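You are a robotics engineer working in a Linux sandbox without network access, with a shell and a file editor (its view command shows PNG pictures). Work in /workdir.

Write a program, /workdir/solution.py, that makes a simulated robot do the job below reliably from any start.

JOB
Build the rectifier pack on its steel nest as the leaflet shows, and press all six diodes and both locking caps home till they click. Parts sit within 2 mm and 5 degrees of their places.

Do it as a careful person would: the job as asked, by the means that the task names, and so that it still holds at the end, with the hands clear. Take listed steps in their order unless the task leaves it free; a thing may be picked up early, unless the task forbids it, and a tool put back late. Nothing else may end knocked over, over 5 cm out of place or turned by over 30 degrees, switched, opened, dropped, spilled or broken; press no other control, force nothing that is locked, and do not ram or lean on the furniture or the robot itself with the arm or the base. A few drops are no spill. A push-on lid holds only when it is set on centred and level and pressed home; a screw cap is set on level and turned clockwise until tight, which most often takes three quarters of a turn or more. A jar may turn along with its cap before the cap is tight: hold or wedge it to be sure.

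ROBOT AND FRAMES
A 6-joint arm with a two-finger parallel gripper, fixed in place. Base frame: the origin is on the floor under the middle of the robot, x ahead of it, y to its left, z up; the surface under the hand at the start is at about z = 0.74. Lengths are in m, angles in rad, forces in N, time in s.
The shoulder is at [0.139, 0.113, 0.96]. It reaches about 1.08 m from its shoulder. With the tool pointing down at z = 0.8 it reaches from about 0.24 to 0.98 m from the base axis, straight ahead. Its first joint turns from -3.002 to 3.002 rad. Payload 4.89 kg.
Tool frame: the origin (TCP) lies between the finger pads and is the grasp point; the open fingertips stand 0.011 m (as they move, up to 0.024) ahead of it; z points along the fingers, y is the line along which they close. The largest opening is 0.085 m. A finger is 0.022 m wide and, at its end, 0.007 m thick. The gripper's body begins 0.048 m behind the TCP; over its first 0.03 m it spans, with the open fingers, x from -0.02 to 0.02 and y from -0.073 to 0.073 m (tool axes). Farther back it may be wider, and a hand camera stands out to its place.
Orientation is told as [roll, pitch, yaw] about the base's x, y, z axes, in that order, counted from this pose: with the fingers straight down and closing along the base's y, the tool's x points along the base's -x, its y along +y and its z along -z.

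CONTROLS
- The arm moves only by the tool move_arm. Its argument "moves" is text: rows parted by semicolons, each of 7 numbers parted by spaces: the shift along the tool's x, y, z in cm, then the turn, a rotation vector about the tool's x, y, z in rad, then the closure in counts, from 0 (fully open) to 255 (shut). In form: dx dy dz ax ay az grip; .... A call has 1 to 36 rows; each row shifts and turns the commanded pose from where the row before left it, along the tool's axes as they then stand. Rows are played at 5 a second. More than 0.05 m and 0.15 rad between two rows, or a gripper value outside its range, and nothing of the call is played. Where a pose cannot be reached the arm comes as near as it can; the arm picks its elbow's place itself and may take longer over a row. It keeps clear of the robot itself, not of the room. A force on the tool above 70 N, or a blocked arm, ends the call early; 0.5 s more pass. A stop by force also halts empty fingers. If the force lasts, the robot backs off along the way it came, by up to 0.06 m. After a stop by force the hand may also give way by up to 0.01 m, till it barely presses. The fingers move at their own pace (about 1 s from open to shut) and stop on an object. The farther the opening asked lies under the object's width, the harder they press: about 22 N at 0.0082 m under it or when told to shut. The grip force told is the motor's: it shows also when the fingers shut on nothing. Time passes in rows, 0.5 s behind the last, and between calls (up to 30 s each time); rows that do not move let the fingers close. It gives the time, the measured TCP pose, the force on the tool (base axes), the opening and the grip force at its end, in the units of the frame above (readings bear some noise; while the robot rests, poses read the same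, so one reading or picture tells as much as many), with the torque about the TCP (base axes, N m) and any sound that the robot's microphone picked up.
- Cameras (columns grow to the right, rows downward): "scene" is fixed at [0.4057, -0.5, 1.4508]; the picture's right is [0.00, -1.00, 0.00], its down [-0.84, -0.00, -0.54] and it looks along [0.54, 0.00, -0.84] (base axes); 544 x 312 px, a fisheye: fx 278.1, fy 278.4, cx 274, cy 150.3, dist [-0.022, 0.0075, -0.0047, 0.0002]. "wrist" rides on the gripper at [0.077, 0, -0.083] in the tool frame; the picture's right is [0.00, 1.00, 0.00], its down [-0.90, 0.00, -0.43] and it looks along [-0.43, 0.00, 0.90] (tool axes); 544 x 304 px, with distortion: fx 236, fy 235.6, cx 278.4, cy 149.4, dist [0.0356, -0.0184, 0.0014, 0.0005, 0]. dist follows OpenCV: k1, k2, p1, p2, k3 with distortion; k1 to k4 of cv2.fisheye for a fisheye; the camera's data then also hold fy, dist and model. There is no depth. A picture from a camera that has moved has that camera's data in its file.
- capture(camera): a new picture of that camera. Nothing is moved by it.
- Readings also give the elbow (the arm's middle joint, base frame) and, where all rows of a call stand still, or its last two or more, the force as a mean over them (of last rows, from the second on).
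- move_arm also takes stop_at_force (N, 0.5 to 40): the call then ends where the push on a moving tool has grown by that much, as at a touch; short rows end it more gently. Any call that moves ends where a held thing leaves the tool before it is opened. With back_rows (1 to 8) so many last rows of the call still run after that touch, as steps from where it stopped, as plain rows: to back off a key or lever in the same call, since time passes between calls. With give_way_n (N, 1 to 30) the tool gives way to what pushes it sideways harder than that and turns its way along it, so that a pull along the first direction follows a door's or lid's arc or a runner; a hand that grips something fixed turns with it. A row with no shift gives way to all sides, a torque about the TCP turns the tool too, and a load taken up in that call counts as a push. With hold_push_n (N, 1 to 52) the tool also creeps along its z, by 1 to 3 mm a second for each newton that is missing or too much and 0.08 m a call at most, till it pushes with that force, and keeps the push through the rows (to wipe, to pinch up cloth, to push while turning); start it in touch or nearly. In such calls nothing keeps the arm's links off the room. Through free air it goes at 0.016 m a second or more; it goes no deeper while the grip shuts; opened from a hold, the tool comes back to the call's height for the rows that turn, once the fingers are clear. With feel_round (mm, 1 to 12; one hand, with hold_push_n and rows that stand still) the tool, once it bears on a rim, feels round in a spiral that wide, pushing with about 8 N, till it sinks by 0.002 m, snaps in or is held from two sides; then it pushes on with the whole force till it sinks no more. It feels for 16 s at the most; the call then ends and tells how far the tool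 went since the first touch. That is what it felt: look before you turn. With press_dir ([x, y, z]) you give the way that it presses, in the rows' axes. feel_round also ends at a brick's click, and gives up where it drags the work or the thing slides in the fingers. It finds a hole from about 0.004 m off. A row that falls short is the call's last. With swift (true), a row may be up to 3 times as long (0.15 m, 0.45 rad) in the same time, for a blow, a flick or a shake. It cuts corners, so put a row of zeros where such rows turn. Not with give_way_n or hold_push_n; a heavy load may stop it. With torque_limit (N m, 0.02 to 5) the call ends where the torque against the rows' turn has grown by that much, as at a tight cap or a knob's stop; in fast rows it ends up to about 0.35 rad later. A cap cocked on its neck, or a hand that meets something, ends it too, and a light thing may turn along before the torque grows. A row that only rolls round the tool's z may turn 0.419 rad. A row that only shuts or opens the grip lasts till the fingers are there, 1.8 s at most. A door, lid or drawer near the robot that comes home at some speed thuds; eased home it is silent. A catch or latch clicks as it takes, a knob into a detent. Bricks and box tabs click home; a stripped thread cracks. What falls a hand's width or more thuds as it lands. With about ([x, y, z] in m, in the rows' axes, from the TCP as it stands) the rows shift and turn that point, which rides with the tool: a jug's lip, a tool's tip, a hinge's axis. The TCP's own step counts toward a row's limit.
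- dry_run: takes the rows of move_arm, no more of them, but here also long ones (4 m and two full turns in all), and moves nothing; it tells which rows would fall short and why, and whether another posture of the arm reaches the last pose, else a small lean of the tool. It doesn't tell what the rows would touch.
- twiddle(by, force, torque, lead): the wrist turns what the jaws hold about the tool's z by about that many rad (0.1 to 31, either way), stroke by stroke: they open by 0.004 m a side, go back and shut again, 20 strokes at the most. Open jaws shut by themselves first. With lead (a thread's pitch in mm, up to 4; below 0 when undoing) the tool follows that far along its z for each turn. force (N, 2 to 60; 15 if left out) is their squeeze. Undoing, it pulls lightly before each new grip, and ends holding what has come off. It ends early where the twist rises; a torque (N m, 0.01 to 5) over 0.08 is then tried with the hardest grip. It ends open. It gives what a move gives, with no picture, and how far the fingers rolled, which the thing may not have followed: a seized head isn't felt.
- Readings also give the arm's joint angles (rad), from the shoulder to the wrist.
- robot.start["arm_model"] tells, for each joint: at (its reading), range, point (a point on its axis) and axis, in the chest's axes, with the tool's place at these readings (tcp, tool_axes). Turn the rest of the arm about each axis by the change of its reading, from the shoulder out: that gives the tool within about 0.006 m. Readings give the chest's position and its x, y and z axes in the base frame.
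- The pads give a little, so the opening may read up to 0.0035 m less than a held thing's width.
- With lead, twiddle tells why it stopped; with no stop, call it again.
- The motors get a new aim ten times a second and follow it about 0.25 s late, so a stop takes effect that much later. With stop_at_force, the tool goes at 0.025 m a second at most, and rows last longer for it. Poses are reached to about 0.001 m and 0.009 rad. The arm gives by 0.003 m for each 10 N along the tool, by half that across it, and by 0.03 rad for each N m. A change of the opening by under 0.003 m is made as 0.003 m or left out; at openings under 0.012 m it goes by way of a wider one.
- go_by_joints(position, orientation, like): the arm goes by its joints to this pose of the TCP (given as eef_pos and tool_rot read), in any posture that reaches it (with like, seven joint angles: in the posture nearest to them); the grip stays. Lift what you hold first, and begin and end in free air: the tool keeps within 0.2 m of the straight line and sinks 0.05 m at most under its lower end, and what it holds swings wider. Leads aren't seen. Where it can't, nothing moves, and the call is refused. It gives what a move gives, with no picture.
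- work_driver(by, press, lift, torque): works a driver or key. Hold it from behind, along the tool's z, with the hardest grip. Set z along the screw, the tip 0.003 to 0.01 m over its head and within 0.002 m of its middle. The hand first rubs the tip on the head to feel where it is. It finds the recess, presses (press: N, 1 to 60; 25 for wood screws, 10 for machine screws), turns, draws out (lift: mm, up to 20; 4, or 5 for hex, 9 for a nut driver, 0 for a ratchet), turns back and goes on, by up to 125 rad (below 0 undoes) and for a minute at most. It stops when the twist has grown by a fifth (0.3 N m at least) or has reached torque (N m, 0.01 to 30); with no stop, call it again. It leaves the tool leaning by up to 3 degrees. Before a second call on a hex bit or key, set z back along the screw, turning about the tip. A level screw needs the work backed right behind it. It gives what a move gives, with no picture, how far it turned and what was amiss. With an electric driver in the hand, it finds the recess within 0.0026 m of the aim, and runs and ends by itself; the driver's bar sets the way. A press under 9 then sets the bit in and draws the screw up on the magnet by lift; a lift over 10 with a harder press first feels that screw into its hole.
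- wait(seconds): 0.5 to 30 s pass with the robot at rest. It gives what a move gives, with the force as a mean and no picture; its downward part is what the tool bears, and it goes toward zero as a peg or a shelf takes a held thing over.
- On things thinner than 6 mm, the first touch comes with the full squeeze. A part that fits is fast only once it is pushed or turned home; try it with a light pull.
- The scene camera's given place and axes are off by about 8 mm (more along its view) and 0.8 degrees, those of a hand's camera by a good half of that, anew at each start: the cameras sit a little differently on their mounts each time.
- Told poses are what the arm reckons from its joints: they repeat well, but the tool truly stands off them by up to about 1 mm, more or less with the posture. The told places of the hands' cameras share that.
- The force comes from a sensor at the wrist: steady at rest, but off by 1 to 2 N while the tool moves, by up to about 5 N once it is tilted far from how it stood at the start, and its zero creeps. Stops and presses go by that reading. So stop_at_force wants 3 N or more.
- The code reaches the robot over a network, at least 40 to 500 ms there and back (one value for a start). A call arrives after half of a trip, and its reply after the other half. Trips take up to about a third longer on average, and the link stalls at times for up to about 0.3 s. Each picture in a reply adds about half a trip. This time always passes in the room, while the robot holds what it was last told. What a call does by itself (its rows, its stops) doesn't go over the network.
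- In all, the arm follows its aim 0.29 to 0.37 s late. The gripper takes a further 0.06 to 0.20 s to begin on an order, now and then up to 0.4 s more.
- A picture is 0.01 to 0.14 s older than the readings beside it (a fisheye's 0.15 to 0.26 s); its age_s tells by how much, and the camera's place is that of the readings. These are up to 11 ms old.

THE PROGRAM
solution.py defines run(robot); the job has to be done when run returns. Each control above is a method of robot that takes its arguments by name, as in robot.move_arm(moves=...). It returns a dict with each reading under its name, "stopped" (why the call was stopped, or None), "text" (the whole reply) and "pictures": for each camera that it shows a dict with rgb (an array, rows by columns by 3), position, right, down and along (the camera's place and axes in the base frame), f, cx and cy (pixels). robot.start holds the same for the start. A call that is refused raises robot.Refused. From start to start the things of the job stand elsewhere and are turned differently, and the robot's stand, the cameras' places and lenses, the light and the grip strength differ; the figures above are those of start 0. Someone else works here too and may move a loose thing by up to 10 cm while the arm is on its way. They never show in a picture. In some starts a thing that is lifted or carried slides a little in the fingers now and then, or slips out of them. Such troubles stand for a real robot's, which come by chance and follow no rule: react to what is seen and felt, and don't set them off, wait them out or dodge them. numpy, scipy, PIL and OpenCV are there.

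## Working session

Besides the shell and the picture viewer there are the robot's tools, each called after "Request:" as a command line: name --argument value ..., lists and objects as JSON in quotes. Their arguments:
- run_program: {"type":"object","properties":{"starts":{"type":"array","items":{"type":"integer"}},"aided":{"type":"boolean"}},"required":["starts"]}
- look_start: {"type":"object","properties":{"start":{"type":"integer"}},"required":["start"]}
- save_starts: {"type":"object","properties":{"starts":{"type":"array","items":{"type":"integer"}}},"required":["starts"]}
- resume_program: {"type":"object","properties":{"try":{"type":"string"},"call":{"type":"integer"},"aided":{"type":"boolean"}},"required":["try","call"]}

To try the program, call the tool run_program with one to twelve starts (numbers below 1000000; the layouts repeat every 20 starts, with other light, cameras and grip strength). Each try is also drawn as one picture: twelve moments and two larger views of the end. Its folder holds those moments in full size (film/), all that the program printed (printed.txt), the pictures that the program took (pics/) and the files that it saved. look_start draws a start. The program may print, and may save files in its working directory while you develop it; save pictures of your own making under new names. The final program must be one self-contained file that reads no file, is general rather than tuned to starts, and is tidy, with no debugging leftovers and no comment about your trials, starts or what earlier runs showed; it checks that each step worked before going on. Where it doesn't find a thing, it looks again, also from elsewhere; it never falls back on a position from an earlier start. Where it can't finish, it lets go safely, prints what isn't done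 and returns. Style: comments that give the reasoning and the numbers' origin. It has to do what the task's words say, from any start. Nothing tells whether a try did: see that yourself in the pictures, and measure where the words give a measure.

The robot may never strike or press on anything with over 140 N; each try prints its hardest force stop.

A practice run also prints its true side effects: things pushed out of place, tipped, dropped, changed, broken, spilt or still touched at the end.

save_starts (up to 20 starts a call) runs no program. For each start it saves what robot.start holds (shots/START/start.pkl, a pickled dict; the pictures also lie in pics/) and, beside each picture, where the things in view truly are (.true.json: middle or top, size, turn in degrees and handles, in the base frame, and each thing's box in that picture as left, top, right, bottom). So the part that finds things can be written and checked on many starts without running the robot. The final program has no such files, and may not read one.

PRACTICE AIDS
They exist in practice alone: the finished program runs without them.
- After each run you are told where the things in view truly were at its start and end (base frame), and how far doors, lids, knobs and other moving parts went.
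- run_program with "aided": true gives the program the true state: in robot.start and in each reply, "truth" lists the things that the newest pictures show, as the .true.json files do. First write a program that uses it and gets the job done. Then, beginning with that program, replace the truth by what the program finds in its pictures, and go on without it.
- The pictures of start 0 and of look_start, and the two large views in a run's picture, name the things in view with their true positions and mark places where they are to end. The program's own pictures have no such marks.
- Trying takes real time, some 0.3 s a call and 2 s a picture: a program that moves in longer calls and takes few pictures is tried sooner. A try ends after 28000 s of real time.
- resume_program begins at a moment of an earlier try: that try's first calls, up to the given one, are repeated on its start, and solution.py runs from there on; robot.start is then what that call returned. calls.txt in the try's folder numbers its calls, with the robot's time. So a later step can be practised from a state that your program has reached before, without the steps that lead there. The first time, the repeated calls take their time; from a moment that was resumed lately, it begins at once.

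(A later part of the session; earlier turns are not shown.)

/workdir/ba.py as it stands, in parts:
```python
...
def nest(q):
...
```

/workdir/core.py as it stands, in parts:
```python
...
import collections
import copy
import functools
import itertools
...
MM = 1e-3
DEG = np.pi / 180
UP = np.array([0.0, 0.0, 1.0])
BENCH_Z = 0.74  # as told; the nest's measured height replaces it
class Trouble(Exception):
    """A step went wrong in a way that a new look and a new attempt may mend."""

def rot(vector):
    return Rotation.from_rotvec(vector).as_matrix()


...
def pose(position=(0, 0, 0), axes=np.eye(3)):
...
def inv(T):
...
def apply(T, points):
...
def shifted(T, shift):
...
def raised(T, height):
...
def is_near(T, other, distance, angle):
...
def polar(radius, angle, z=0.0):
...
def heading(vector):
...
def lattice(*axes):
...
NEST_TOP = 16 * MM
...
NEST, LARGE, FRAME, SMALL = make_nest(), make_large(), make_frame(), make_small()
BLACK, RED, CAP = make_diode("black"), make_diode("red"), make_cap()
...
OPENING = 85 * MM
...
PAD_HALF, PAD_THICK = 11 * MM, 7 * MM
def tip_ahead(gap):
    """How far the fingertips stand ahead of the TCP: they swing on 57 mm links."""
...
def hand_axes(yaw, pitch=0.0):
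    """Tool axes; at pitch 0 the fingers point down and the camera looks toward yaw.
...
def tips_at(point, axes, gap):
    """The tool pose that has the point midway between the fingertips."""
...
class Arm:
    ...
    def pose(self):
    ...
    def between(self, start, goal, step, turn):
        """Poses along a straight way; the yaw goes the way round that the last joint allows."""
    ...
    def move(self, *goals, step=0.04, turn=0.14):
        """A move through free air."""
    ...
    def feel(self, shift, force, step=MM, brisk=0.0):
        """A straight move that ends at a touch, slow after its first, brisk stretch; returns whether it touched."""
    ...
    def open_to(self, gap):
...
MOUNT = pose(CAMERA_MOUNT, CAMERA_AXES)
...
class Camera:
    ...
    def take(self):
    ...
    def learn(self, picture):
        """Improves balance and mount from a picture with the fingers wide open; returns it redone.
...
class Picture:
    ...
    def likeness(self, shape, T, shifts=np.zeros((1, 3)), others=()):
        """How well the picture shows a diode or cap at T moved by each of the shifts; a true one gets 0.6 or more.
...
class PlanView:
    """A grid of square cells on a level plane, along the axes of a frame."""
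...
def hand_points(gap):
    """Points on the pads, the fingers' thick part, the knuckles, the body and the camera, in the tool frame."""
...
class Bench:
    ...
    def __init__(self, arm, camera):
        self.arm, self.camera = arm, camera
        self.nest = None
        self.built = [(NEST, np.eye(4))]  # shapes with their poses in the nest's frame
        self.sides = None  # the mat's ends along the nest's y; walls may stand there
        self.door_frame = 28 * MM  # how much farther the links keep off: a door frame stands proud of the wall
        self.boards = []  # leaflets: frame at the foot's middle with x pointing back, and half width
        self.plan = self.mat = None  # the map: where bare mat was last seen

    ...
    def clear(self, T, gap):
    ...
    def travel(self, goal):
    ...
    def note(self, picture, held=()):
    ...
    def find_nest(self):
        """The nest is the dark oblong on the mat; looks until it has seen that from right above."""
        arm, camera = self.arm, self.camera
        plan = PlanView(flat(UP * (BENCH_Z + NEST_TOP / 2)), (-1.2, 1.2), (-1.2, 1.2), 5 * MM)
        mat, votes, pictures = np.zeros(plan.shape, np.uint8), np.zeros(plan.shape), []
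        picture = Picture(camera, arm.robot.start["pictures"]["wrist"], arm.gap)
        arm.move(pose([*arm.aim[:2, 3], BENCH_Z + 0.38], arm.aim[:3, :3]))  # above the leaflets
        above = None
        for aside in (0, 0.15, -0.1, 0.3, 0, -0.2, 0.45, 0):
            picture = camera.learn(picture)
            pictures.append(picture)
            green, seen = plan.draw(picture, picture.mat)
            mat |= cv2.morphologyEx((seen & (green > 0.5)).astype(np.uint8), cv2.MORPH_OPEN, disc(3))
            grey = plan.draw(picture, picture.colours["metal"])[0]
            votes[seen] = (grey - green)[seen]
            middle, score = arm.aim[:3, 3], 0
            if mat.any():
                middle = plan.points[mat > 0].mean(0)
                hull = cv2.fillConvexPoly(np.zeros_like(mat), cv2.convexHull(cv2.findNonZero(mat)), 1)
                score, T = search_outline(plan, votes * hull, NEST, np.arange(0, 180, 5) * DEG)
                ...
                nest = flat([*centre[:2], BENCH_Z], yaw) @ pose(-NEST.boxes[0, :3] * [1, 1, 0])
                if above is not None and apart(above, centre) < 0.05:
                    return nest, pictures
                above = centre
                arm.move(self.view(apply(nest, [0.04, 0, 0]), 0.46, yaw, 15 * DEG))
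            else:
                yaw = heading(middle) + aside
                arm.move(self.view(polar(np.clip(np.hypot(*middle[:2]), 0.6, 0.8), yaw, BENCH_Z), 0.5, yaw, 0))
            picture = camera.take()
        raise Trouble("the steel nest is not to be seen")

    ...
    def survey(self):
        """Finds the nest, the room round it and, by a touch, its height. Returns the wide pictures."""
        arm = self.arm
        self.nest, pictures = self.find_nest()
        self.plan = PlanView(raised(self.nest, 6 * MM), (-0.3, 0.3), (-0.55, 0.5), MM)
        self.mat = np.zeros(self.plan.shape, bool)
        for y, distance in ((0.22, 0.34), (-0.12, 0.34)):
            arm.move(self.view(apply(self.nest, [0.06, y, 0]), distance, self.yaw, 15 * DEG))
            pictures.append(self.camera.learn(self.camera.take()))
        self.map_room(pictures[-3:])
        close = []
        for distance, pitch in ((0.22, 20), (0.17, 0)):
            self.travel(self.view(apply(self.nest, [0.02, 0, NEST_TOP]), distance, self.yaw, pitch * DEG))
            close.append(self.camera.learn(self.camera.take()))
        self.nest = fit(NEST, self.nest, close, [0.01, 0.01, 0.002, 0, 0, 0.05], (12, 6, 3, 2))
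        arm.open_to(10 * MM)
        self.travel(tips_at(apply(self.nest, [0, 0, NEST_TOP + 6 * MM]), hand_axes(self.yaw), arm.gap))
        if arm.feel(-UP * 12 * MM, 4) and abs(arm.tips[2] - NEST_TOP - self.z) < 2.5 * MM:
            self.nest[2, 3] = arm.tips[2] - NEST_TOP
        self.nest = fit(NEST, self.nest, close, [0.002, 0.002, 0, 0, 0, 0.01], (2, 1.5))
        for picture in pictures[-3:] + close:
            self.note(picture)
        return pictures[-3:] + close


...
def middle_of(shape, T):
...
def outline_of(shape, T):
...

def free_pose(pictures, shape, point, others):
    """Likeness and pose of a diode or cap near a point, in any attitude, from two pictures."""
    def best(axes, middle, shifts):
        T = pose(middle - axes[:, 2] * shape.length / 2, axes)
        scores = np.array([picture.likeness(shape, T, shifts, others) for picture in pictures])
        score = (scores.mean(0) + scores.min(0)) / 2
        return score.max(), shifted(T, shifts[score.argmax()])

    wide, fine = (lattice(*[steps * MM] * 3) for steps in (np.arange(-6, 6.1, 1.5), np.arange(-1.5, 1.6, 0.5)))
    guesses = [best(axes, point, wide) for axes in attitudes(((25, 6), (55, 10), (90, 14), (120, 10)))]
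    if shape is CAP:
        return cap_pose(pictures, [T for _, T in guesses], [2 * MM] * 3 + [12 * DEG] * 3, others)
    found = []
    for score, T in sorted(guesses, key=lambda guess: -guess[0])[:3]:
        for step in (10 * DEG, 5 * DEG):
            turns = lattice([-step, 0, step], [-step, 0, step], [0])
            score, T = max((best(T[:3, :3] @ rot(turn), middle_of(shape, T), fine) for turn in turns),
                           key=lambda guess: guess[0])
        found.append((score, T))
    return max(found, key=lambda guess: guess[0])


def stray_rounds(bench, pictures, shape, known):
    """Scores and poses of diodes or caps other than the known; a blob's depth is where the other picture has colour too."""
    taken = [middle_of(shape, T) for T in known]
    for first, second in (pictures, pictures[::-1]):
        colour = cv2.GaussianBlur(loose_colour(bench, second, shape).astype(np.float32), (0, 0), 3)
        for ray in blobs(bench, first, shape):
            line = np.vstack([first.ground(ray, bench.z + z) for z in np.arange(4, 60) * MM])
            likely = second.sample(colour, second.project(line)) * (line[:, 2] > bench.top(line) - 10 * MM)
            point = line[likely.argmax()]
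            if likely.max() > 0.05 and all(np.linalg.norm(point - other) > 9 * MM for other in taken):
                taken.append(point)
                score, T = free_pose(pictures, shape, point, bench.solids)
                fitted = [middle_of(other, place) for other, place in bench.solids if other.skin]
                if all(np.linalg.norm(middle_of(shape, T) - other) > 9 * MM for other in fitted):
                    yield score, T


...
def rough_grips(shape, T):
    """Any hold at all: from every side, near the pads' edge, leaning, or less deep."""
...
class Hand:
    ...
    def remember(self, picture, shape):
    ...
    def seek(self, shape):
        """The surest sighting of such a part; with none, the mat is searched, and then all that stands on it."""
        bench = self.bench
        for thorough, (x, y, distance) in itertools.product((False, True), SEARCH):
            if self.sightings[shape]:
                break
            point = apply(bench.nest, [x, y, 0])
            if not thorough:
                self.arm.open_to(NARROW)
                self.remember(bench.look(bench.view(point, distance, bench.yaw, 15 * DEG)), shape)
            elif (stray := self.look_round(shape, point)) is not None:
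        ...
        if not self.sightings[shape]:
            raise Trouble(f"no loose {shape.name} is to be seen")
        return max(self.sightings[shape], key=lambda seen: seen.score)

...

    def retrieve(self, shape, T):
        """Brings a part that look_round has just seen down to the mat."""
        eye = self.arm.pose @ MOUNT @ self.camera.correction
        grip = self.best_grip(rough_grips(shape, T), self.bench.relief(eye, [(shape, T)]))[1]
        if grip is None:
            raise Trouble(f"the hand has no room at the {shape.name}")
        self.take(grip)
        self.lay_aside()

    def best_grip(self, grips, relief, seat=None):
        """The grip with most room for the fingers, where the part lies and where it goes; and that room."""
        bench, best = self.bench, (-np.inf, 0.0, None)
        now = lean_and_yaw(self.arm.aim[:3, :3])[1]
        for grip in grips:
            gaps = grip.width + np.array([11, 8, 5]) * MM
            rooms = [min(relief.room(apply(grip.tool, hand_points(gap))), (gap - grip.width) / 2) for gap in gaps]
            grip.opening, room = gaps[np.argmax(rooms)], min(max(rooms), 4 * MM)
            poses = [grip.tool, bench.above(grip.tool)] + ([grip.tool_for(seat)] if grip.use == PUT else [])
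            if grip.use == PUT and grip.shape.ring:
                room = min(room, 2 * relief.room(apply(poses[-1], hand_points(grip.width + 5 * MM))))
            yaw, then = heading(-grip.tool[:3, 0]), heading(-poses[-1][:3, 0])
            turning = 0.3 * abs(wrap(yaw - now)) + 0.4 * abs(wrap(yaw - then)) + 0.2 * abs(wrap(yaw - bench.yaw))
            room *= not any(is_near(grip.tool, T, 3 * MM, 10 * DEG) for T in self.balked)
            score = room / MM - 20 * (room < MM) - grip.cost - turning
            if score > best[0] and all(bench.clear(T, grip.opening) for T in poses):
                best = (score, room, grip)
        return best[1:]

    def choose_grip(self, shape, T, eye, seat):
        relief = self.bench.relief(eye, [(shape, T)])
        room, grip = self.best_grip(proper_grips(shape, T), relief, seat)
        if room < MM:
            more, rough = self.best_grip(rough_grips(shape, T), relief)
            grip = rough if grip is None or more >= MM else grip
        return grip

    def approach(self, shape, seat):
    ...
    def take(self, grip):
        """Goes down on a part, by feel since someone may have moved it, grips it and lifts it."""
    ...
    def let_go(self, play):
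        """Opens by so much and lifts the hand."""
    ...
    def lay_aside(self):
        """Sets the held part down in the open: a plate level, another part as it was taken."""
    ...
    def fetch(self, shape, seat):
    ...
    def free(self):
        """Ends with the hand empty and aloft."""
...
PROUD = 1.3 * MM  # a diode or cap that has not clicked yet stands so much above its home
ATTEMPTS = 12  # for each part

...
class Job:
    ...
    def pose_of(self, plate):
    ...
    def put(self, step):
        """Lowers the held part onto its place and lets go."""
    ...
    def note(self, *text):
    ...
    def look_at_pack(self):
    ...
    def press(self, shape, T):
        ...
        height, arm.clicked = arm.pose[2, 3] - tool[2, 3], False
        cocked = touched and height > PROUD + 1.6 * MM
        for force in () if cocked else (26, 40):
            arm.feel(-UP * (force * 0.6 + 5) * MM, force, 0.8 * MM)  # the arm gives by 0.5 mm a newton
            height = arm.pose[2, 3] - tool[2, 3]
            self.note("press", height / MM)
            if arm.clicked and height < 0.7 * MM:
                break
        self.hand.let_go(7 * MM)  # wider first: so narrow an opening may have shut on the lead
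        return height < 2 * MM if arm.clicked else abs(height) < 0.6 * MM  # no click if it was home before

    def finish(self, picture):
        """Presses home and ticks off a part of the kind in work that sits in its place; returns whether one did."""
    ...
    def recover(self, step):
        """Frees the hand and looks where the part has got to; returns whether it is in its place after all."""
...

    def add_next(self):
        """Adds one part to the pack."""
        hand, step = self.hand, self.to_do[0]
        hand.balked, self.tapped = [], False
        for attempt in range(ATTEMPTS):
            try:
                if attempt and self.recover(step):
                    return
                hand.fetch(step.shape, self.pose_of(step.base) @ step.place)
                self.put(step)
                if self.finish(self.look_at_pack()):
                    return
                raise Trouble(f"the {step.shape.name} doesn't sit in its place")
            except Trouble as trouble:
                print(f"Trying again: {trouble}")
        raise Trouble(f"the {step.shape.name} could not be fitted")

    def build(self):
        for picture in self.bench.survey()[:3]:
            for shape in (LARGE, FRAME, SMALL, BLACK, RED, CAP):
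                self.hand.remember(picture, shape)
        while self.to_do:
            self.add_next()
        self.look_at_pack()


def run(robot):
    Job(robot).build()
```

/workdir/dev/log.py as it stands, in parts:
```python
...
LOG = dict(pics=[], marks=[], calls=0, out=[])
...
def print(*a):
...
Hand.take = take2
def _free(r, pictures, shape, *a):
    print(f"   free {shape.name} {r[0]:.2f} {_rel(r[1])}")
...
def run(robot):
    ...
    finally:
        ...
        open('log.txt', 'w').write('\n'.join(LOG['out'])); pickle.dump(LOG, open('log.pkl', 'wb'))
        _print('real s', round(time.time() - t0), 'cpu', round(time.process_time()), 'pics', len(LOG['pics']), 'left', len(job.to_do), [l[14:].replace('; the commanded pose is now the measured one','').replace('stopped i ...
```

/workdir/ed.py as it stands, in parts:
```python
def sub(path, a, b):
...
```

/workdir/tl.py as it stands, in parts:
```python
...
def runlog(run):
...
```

```bash
cd /workdir; python3 - <<'EOF'
from ed import *
sub('src/10_base.py','''def rot(vector):''','''class Missing(Trouble):
    """A search of the whole bench has not shown a part."""


def rot(vector):''')
sub('src/80_hand.py','raise Trouble(f"no loose','raise Missing(f"no loose')
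# floor constraint
between('src/60_find.py','def free_pose(','    wide, fine = (lattice(*[steps','''def free_pose(bench, pictures, shape, point):
    """Likeness and pose of a diode or cap near a point, in any attitude, from two pictures."""
    others = bench.solids
    floor = bench.z + np.clip(NEST.height(apply(inv(bench.nest), [point]), -5 * MM)[0], 0, NEST_TOP)
    point = np.r_[point[:2], max(point[2], floor + 6 * MM)]

    def best(axes, middle, shifts):
        T = pose(middle - axes[:, 2] * shape.length / 2, axes)
        scores = np.array([picture.likeness(shape, T, shifts, others) for picture in pictures])
        score = (scores.mean(0) + scores.min(0)) / 2
        score *= outline_of(shape, T)[:, 2].min() + shifts[:, 2] > floor - MM
        return score.max(), shifted(T, shifts[score.argmax()])

''')
sub('src/60_find.py','free_pose(pictures, shape, point, bench.solids)','free_pose(bench, pictures, shape, point)')
sub('dev/log.py','def _free(r, pictures, shape, *a):','def _free(r, bench, pictures, shape, *a):')
between('src/80_hand.py','    def retrieve(','    def best_grip(','''    def retrieve(self, shape, T):
        """Brings a part that look_round has just seen down to the mat."""
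        relief = self.bench.relief(self.arm.pose @ MOUNT @ self.camera.correction, [(shape, T)])
        room, grip = self.best_grip(rough_grips(shape, T), relief)
        if room < MM and not shape.ring and self.draw_out(shape, T, relief):
            raise Trouble(f"the {shape.name} had to be drawn out of a corner")
        if grip is None:
            raise Trouble(f"the hand has no room at the {shape.name}")
        self.take(grip)
        self.lay_aside()

    def draw_out(self, shape, T, relief):
        """Draws a diode or cap into the open under the shut fingertips; returns whether there was room for that."""
        arm, bench, middle = self.arm, self.bench, middle_of(shape, T)
        ways = polar(30 * MM, np.arange(0, 360, 15) * DEG)
        paths = ways[:, None, None] * np.linspace(0, 1, 7)[:, None, None]
        openness = np.minimum(relief.room(middle + paths), 25 * MM).mean(1)
        choices = []
        for tool, cover in pats(shape, T):
            room = relief.room(apply(raised(tool, -2 * MM), hand_points(0)) + paths).min(1)
            worth = np.minimum(room, 2 * MM) + 0.2 * openness + 5 * MM * cover - 1.0 * (room < 0.9 * MM)
            choices.append((worth.max(), tool, ways[worth.argmax()]))
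        for worth, tool, way in sorted(choices, key=lambda choice: -choice[0]):
            if worth > 0 and bench.clear(tool, 0) and not any(is_near(tool, T, 3 * MM, 10 * DEG) for T in self.balked):
                self.balked.append(tool)  # should the part stay, the next touch is another one
                self.last_place = middle + way / 2
                arm.open_to(0)
                bench.travel(raised(tool, 25 * MM))
                if arm.feel(-UP * 28 * MM, 3):
                    arm.feel(-UP * 1.5 * MM, 8)  # about 3 N: the rubber holds better than the steel below
                    arm.feel(way, 12, 2 * MM)
                self.let_go(7 * MM)
                return True
        return False

''')
sub('src/80_hand.py','''            room *= not any(is_near(grip.tool, T, 3 * MM, 10 * DEG) for T in self.balked)
            score = room / MM - 20 * (room < MM) - grip.cost - turning
            if score > best[0] and all(bench.clear(T, grip.opening) for T in poses):
''','''            score = room / MM - 20 * (room < MM) - grip.cost - turning
            if score > best[0] and self.untried(grip.tool) and all(bench.clear(T, grip.opening) for T in poses):
''')
sub('src/80_hand.py','''not any(is_near(tool, T, 3 * MM, 10 * DEG) for T in self.balked):''','''self.untried(tool):''')
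sub('src/80_hand.py','''    def best_grip(''','''    def untried(self, tool):
        return not any(is_near(tool, T, 3 * MM, 20 * DEG) for T in self.balked)

    def best_grip(''')
open('src/70_grips.py','a').write('''

def pats(shape, T):
    """Tool poses that rest the shut fingertips on a part's body, each with the share of it that they cover."""
    outline, middle = outline_of(shape, T), middle_of(shape, T)
    top = outline[shape.outline[:, 2] < shape.length + 0.1 * MM, 2].max()
    for yaw, x, y in lattice(np.arange(0, 360, 15) * DEG, *[np.arange(-14, 15, 2) * MM] * 2):
        axes, tips = hand_axes(yaw), middle + [x, y, 0]
        beyond = (abs((outline - tips) @ axes[:, :2]) - [PAD_HALF, PAD_THICK]).max(1)
        firm, grazed = (np.max(outline[beyond < margin, 2], initial=0) for margin in (-1.5 * MM, 0.5 * MM))
        if firm > top - 1.5 * MM and grazed < top + MM:  # not on a lead
            yield tips_at(np.r_[tips[:2], grazed], axes, 0), np.mean(beyond < 0)
''')
sub('src/90_job.py','''        cocked = touched and height > PROUD + 1.6 * MM
        for force in () if cocked else (26, 40):
            arm.feel(-UP * (force * 0.6 + 5) * MM, force, 0.8 * MM)  # the arm gives by 0.5 mm a newton
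            height = arm.pose[2, 3] - tool[2, 3]
            self.note("press", height / MM)
            if arm.clicked and height < 0.7 * MM:
                break
''','''        if not touched or height < PROUD + 1.6 * MM:  # else it stands askew
            for force in (26, 40):
                arm.feel(-UP * (force * 0.6 + 5) * MM, force, 0.8 * MM)  # the arm gives by 0.5 mm a newton
                height = arm.pose[2, 3] - tool[2, 3]
                self.note("press", height / MM)
                if height < (0.7 if arm.clicked else -0.6) * MM:  # home, or the fingers have slid past it
                    break
''')
between('src/90_job.py','    def add_next(',None,'''    def add_next(self):
        """Adds one part to the pack."""
        hand, step = self.hand, self.to_do[0]
        hand.balked, self.tapped, searches = [], False, 0
        for attempt in range(ATTEMPTS):
            try:
                if attempt and self.recover(step):
                    return
                hand.fetch(step.shape, self.pose_of(step.base) @ step.place)
                self.put(step)
                if self.finish(self.look_at_pack()):
                    return
                raise Trouble(f"the {step.shape.name} doesn't sit in its place")
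            except Trouble as trouble:
                searches += isinstance(trouble, Missing)
                if searches > 1:
                    raise
                print(f"Trying again: {trouble}")
        raise Trouble(f"the {step.shape.name} could not be fitted")

    def survey(self):
        for _ in range(3):
            try:
                return self.bench.survey()
            except Trouble as trouble:
                print(f"Trying again: {trouble}")
        raise Trouble("the nest could not be measured")

    def build(self):
        for picture in self.survey():
            for shape in (LARGE, FRAME, SMALL, BLACK, RED, CAP):
                self.hand.remember(picture, shape)
        while self.to_do:
            self.add_next()

    def leave(self):
        """Sets down whatever is still held, if need be right below, and takes the hand well clear."""
        arm, hand = self.arm, self.hand
        with contextlib.suppress(Trouble):
            hand.free()
        with contextlib.suppress(Trouble):
            if hand.holds:
                arm.feel(UP * (self.bench.z - arm.tips[2]), 3, 2 * MM)
                hand.let_go(8 * MM)
        with contextlib.suppress(Trouble):
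            arm.move(raised(arm.aim, max(0.0, self.bench.z + 0.16 - arm.tips[2])))


def run(robot):
    job = Job(robot)
    try:
        job.build()
        print("The pack is built; all six diodes and both caps are home.")
    except Trouble as trouble:
        print(f"Stopping: {trouble}. Not fitted: {', '.join(step.shape.name for step in job.to_do)}.")
    finally:
        job.leave()
''')
sub('src/10_base.py','import copy\n','import contextlib\nimport copy\n')
sub('src/90_job.py','ATTEMPTS = 12','ATTEMPTS = 16')
sub('src/50_bench.py','''        picture = Picture(camera, arm.robot.start["pictures"]["wrist"], arm.gap)
        arm.move(pose([*arm.aim[:2, 3], BENCH_Z + 0.38], arm.aim[:3, :3]))  # above the leaflets
        above = None
        for aside in (0, 0.15, -0.1, 0.3, 0, -0.2, 0.45, 0):
            picture = camera.learn(picture)
''','''        arm.move(pose([*arm.aim[:2, 3], BENCH_Z + 0.38], arm.aim[:3, :3]))  # above the leaflets
        arm.open_to(OPENING)
        above = None
        for aside in (0, 0.15, -0.1, 0.3, 0, -0.2, 0.45, 0):
            picture = camera.learn(camera.take())
''')
sub('src/50_bench.py','''            picture = camera.take()
        raise Trouble("the steel nest''','''        raise Trouble("the steel nest''')
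sub('src/50_bench.py','''        self.nest, pictures = self.find_nest()
''','''        self.sides = None
        self.nest, pictures = self.find_nest()
''')
sub('src/50_bench.py','''        return pictures[-3:] + close
''','''        return pictures[-3:]
''')
sub('dev/log.py',"for l in LOG['out'] if l.startswith('Trying')])","for l in LOG['out'] if l.startswith('Trying') and 'purpose' not in l], [l for l in LOG['out'] if l.startswith('Stopping')])")
EOF
./build.sh dev/log.py; cat > t11.py <<'EOF'
from tl import *
import core
for run,ks,sh,nb in (('018_start11',(19,20),BLACK,2),('018_start11',(22,23),BLACK,2),('018_start11',(74,75),RED,7),('018_start9',(68,69),RED,7)):
    L,b,P=runlog(run); b.built=b.built[:nb]
    ps=[P(k) for k in ks]
    b.plan = PlanView(raised(b.nest, 6 * MM), (-0.3, 0.3), (-0.55, 0.5), MM); b.mat=np.zeros(b.plan.shape,bool)
    for p in ps: b.note(p)
    res=list(stray_rounds(b,ps,sh,[])); s,T=max(res,key=lambda r:r[0]); Ln=inv(b.nest)@T
    print(run,ks,round(s,2),Ln[:3,3]*1000,Ln[:3,2])
    relief=b.relief(ps[1].eye,[(sh,T)])
    rooms=[max(min(relief.room(apply(g.tool,hand_points(g.width+x*MM))),x/2*MM) for x in (11,8,5)) for g in rough_grips(sh,T)]
    print('  best grip room',max(rooms)*1000)
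    t=time.time(); middle=middle_of(sh,T)
    ways = polar(30 * MM, np.arange(0, 360, 15) * DEG)
    paths = ways[:, None, None] * np.linspace(0, 1, 7)[:, None, None]
    openness = np.minimum(relief.room(middle + paths), 25 * MM).mean(1); choices=[]
    for tool, cover in pats(sh, T):
        room = relief.room(apply(raised(tool, -2 * MM), hand_points(0)) + paths).min(1)
        worth = np.minimum(room, 2 * MM) + 0.2 * openness + 5 * MM * cover - 1.0 * (room < 0.9 * MM)
        choices.append((worth.max(), tool, ways[worth.argmax()],cover))
    choices.sort(key=lambda c:-c[0]); print('  n',len(choices),sum(c[0]>0 for c in choices),time.time()-t)
    for w,tool,way,cover in choices[:2]:
        Lt=inv(b.nest)@tool; print('  ',round(w*1000,1),apply(Lt,UP*tip_ahead(0))*1000,round(heading(-Lt[:3,0])/DEG),way@b.nest[:3,:3]*1000,round(cover,2))
EOF
python3 t11.py
```

```text
018_start11 (19, 20) 0.76 [16.43 -2.68 17.6 ] [0. 0. 1.]
  best grip room 5.5
  n 1360 1360 4.507300615310669
   8.6 [14.39  5.31 30.4 ] 15 [-29.01   7.64   0.  ] 0.32
   8.6 [ 18.46 -10.67  30.4 ] 15 [-29.01   7.64   0.  ] 0.32
018_start11 (22, 23) 0.74 [15.25 -2.49 18.62] [0.09 0.   1.  ]
  best grip room 5.5
  n 1312 1312 5.065758228302002
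   9.2 [ 9.79  1.49 31.86] 60 [-29.01   7.64   0.  ] 0.45
   9.2 [ 7.81 -4.52 31.86] 75 [-29.01   7.64   0.  ] 0.45
018_start11 (74, 75) 0.84 [15.01 -2.65 18.22] [-0.17  0.09  0.98]
  best grip room 0.0
  n 1138 20 4.593932390213013
   5.9 [-0.09 -4.15 31.16] 15 [-30.    -0.13   0.  ] 0.22
   5.9 [-0.09 -4.15 31.16] -165 [-30.    -0.13   0.  ] 0.22
018_start9 (68, 69) 0.88 [-1.65 -3.76 23.56] [ 0.88  0.48 -0.09]
  best grip room 0.0
  n 2934 1318 12.11848783493042
   10.6 [ 3.95  1.29 29.75] 45 [-30.     0.01   0.  ] 0.94
   10.6 [ 3.95  1.29 29.75] -135 [-30.     0.01   0.  ] 0.94
```

```bash
cd /workdir && ls && wc -l src/*.py dev/*.py && cat build.sh && cat dev/cfg.py dev/drop.py dev/log.py
```

```text
__pycache__
ba.py
ba8.pkl
build.sh
cands.pkl
core.py
dev
ed.py
edges.py
geo.py
lg.sh
lib0.py
mont.py
old
pad.pkl
pics
recm.py
runs
sheet.py
shots
show.py
solution.py
src
start0
survey.pkl
t1.py
t10.py
t11.py
t2.py
t3.py
t4.py
t5.py
t6.py
t7.py
t8.py
t9.py
t_cal.py
t_cal2.py
t_fing.py
t_pad.py
t_pad2.py
t_x.py
tl.py
v
   115 src/10_base.py
   227 src/20_shapes.py
   175 src/30_arm.py
   318 src/40_vision.py
   282 src/50_bench.py
   260 src/60_find.py
    94 src/70_grips.py
   277 src/80_hand.py
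   209 src/90_job.py
     3 dev/cfg.py
    26 dev/drop.py
    91 dev/log.py
    45 dev/survey.py
  2122 total
#!/bin/bash
cd /workdir; cat src/*.py > core.py; cat core.py "$@" > solution.py; python3 -m py_compile solution.py

DROPS = {"locking cap": 4, "black diode": 2, "red diode": 2}
SEED, RANGE = 0, (0, 90)


# ---- development: deliberate drops
import os
PLAN = dict(DROPS)
_travel = Bench.travel
_rng = None
def travel(self, goal):
    global _rng
    job = LOG['job']; hand, arm = job.hand, job.arm
    if _rng is None: _rng = np.random.default_rng(int(abs(arm.robot.start['eef_pos'][0]) * 1e6) + SEED)
    names = [f.name for f in traceback.extract_stack()]
    if hand.grip is not None and 'put' in names and hand.holds and PLAN.get(hand.grip.shape.name, 0) > 0:
        name = hand.grip.shape.name; PLAN[name] -= 1
        way = self.way_to(goal)[:-1]; poses = [arm.aim]
        for g in way: poses += arm.between(poses[-1], g, 0.005, 0.05)
        d = np.array([apart(p[:3, 3], goal[:3, 3]) for p in poses])
        want = _rng.uniform(*RANGE) * MM
        k = int(np.argmin(abs(d - want)))
        arm.move(poses[k])
        print(f"   DROP {name} at {d[k]/MM:.0f}")
        gap = arm.gap
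        arm.open_to(gap + 5 * MM); arm.open_to(0)
        raise Trouble("dropped on purpose")
    return _travel(self, goal)
Bench.travel = travel


# ---- development logging
import pickle, traceback, time
np.set_printoptions(suppress=True, precision=2, linewidth=200)
LOG = dict(pics=[], marks=[], calls=0, out=[])
_print = print
def print(*a):
    LOG['out'].append(' '.join(str(x) for x in a))
def _who():
    return '/'.join(f.name for f in traceback.extract_stack()[:-2] if f.name not in ('run','_run','wrapped','<module>','build','add_next','take2','wrapped2','look','_run_module_as_main','_run_code','play','fetch','move'))[-60:]
_take = Camera.take
def take(self):
    p = _take(self); p.index = len(LOG['pics']); LOG['pics'].append((_who(), p.data, p.gap))
    LOG['cam'] = (self.correction, self.gains); LOG['calls'] += 1
    print(f"[{LOG['calls']}] pic {p.index} {_who()[-40:]}")
    return p
Camera.take = take
def _wrap(cls, name, show):
    f = getattr(cls, name) if cls else globals()[name]
    def wrapped(*a, **k):
        r = f(*a, **k); show(r, *a, **k); return r
    if cls: setattr(cls, name, wrapped)
    else: globals()[name] = wrapped
def _mark(p, shape, T):
    if hasattr(p, 'index'): LOG['marks'].append((p.index, shape.name, T))
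def _rel(T):
    L = inv(LOG['job'].bench.nest) @ T
    return f"{np.round(L[:3,3]/MM,1)} yaw {heading(L[:3,0])/DEG:.1f} z {np.round(L[:3,2],2)}"
def _find(r, bench, p, shape):
    for s, T in r: _mark(p, shape, T); print(f"   found {shape.name} {s:.2f} {_rel(T)}")
_wrap(None, 'find', _find)
class Spy:
    def __init__(self, robot): self.r = robot; self.start = robot.start; self.Refused = robot.Refused
    def capture(self, **k): return self.r.capture(**k)
    def __getattr__(self, n):
        def call(**k):
            r = getattr(self.r, n)(**k); LOG['calls'] += 1
            job = LOG['job']; b = job.bench
            extra = {x: k[x] for x in k if x != 'moves'}
            t = str(r['text']); snd = [l for l in t.replace('. ', '\n').split('\n') if 'sound' in l.lower() or 'hear' in l.lower() or 'click' in l.lower() or 'thud' in l.lower()]
            where = ''
            if b.nest is not None and 'eef_pos' in r:
                job.arm.reading = r; where = np.round(apply(inv(b.nest), job.arm.tips) / MM, 1)
            print(f"[{LOG['calls']}] {n[:4]} {_who()[-36:]} {extra or ''} tips {where} gap {r.get('finger_gap',0)/MM:.1f} F {np.round(r.get('wrist_force',0),1)} {(r['stopped'] or '').replace('the force on the tool changed by as much as was asked; the commanded pose now lies on the row'+chr(39)+'s line, as far along as the tool got','TOUCH')[:200]} {snd or ''}")
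            return r
        return call
_init = Job.__init__
def init(self, robot):
    LOG['job'] = self; _init(self, robot)
Job.__init__ = init
_inspect = Hand.inspect
def inspect(self, p):
    grip = self.grip; before = grip.held
    try: _inspect(self, p)
    finally:
        T = p.tool @ grip.held; _mark(p, grip.shape, T); d = offset(grip.held, before)
        LOG.setdefault('held', []).append((p.index, grip.shape.name, before, grip.held))
        print(f"   held {grip.shape.name} moved {np.round(d[:3]/MM,2)} {np.round(d[3:]/DEG,1)} agree {p.agreement(grip.shape,T):.2f} like {p.likeness(grip.shape,T)[0] if grip.shape.skin else 0:.2f}")
Hand.inspect = inspect
def _refit(T, self, plate, picture, held):
    _mark(picture, plate, T)
    print(f"   refit {plate.name} {_rel(T)} agree {picture.agreement(plate,T):.2f}")
_wrap(Job, 'refit', _refit)
def _sits(T, self, step, picture):
    if T is not None: _mark(picture, step.shape, T)
_wrap(Job, 'sits', _sits)
Job.note = lambda self, *t: print('   ', *[np.round(x, 2) if not isinstance(x, str) else x for x in t])
_take2 = Hand.take
def take2(self, g):
    print(f"   take {g.shape.name} {g.use} {_rel(g.tool)} open {g.opening/MM:.1f} cost {g.cost:.2f}"); return _take2(self, g)
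Hand.take = take2
def _free(r, bench, pictures, shape, *a):
    print(f"   free {shape.name} {r[0]:.2f} {_rel(r[1])}")
    for p in pictures: _mark(p, shape, r[1])
_wrap(None, 'free_pose', _free)
def _strayp(r, bench, pictures, shape):
    print(f"   strayplate {shape.name} {r[0]:.2f} {_rel(r[1])}")
    LOG.setdefault('strays', []).append(([p.index for p in pictures], shape.name, len(bench.built)))
    for p in pictures: _mark(p, shape, r[1])
_wrap(None, 'stray_plate', _strayp)
_run = run
def run(robot):
    t0 = time.time()
    try: _run(Spy(robot))
    except Exception: _print(traceback.format_exc()[-700:])
    finally:
        job = LOG.pop('job'); b = job.bench
        LOG['bench'] = (b.nest, [(s.name, T) for s, T in b.built], b.sides, b.boards)
        open('log.txt', 'w').write('\n'.join(LOG['out'])); pickle.dump(LOG, open('log.pkl', 'wb'))
        _print('real s', round(time.time() - t0), 'cpu', round(time.process_time()), 'pics', len(LOG['pics']), 'left', len(job.to_do), [l[14:].replace('; the commanded pose is now the measured one','').replace('stopped in ','') for l in LOG['out'] if l.startswith('Trying') and 'purpose' not in l], [l for l in LOG['out'] if l.startswith('Stopping')])
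```

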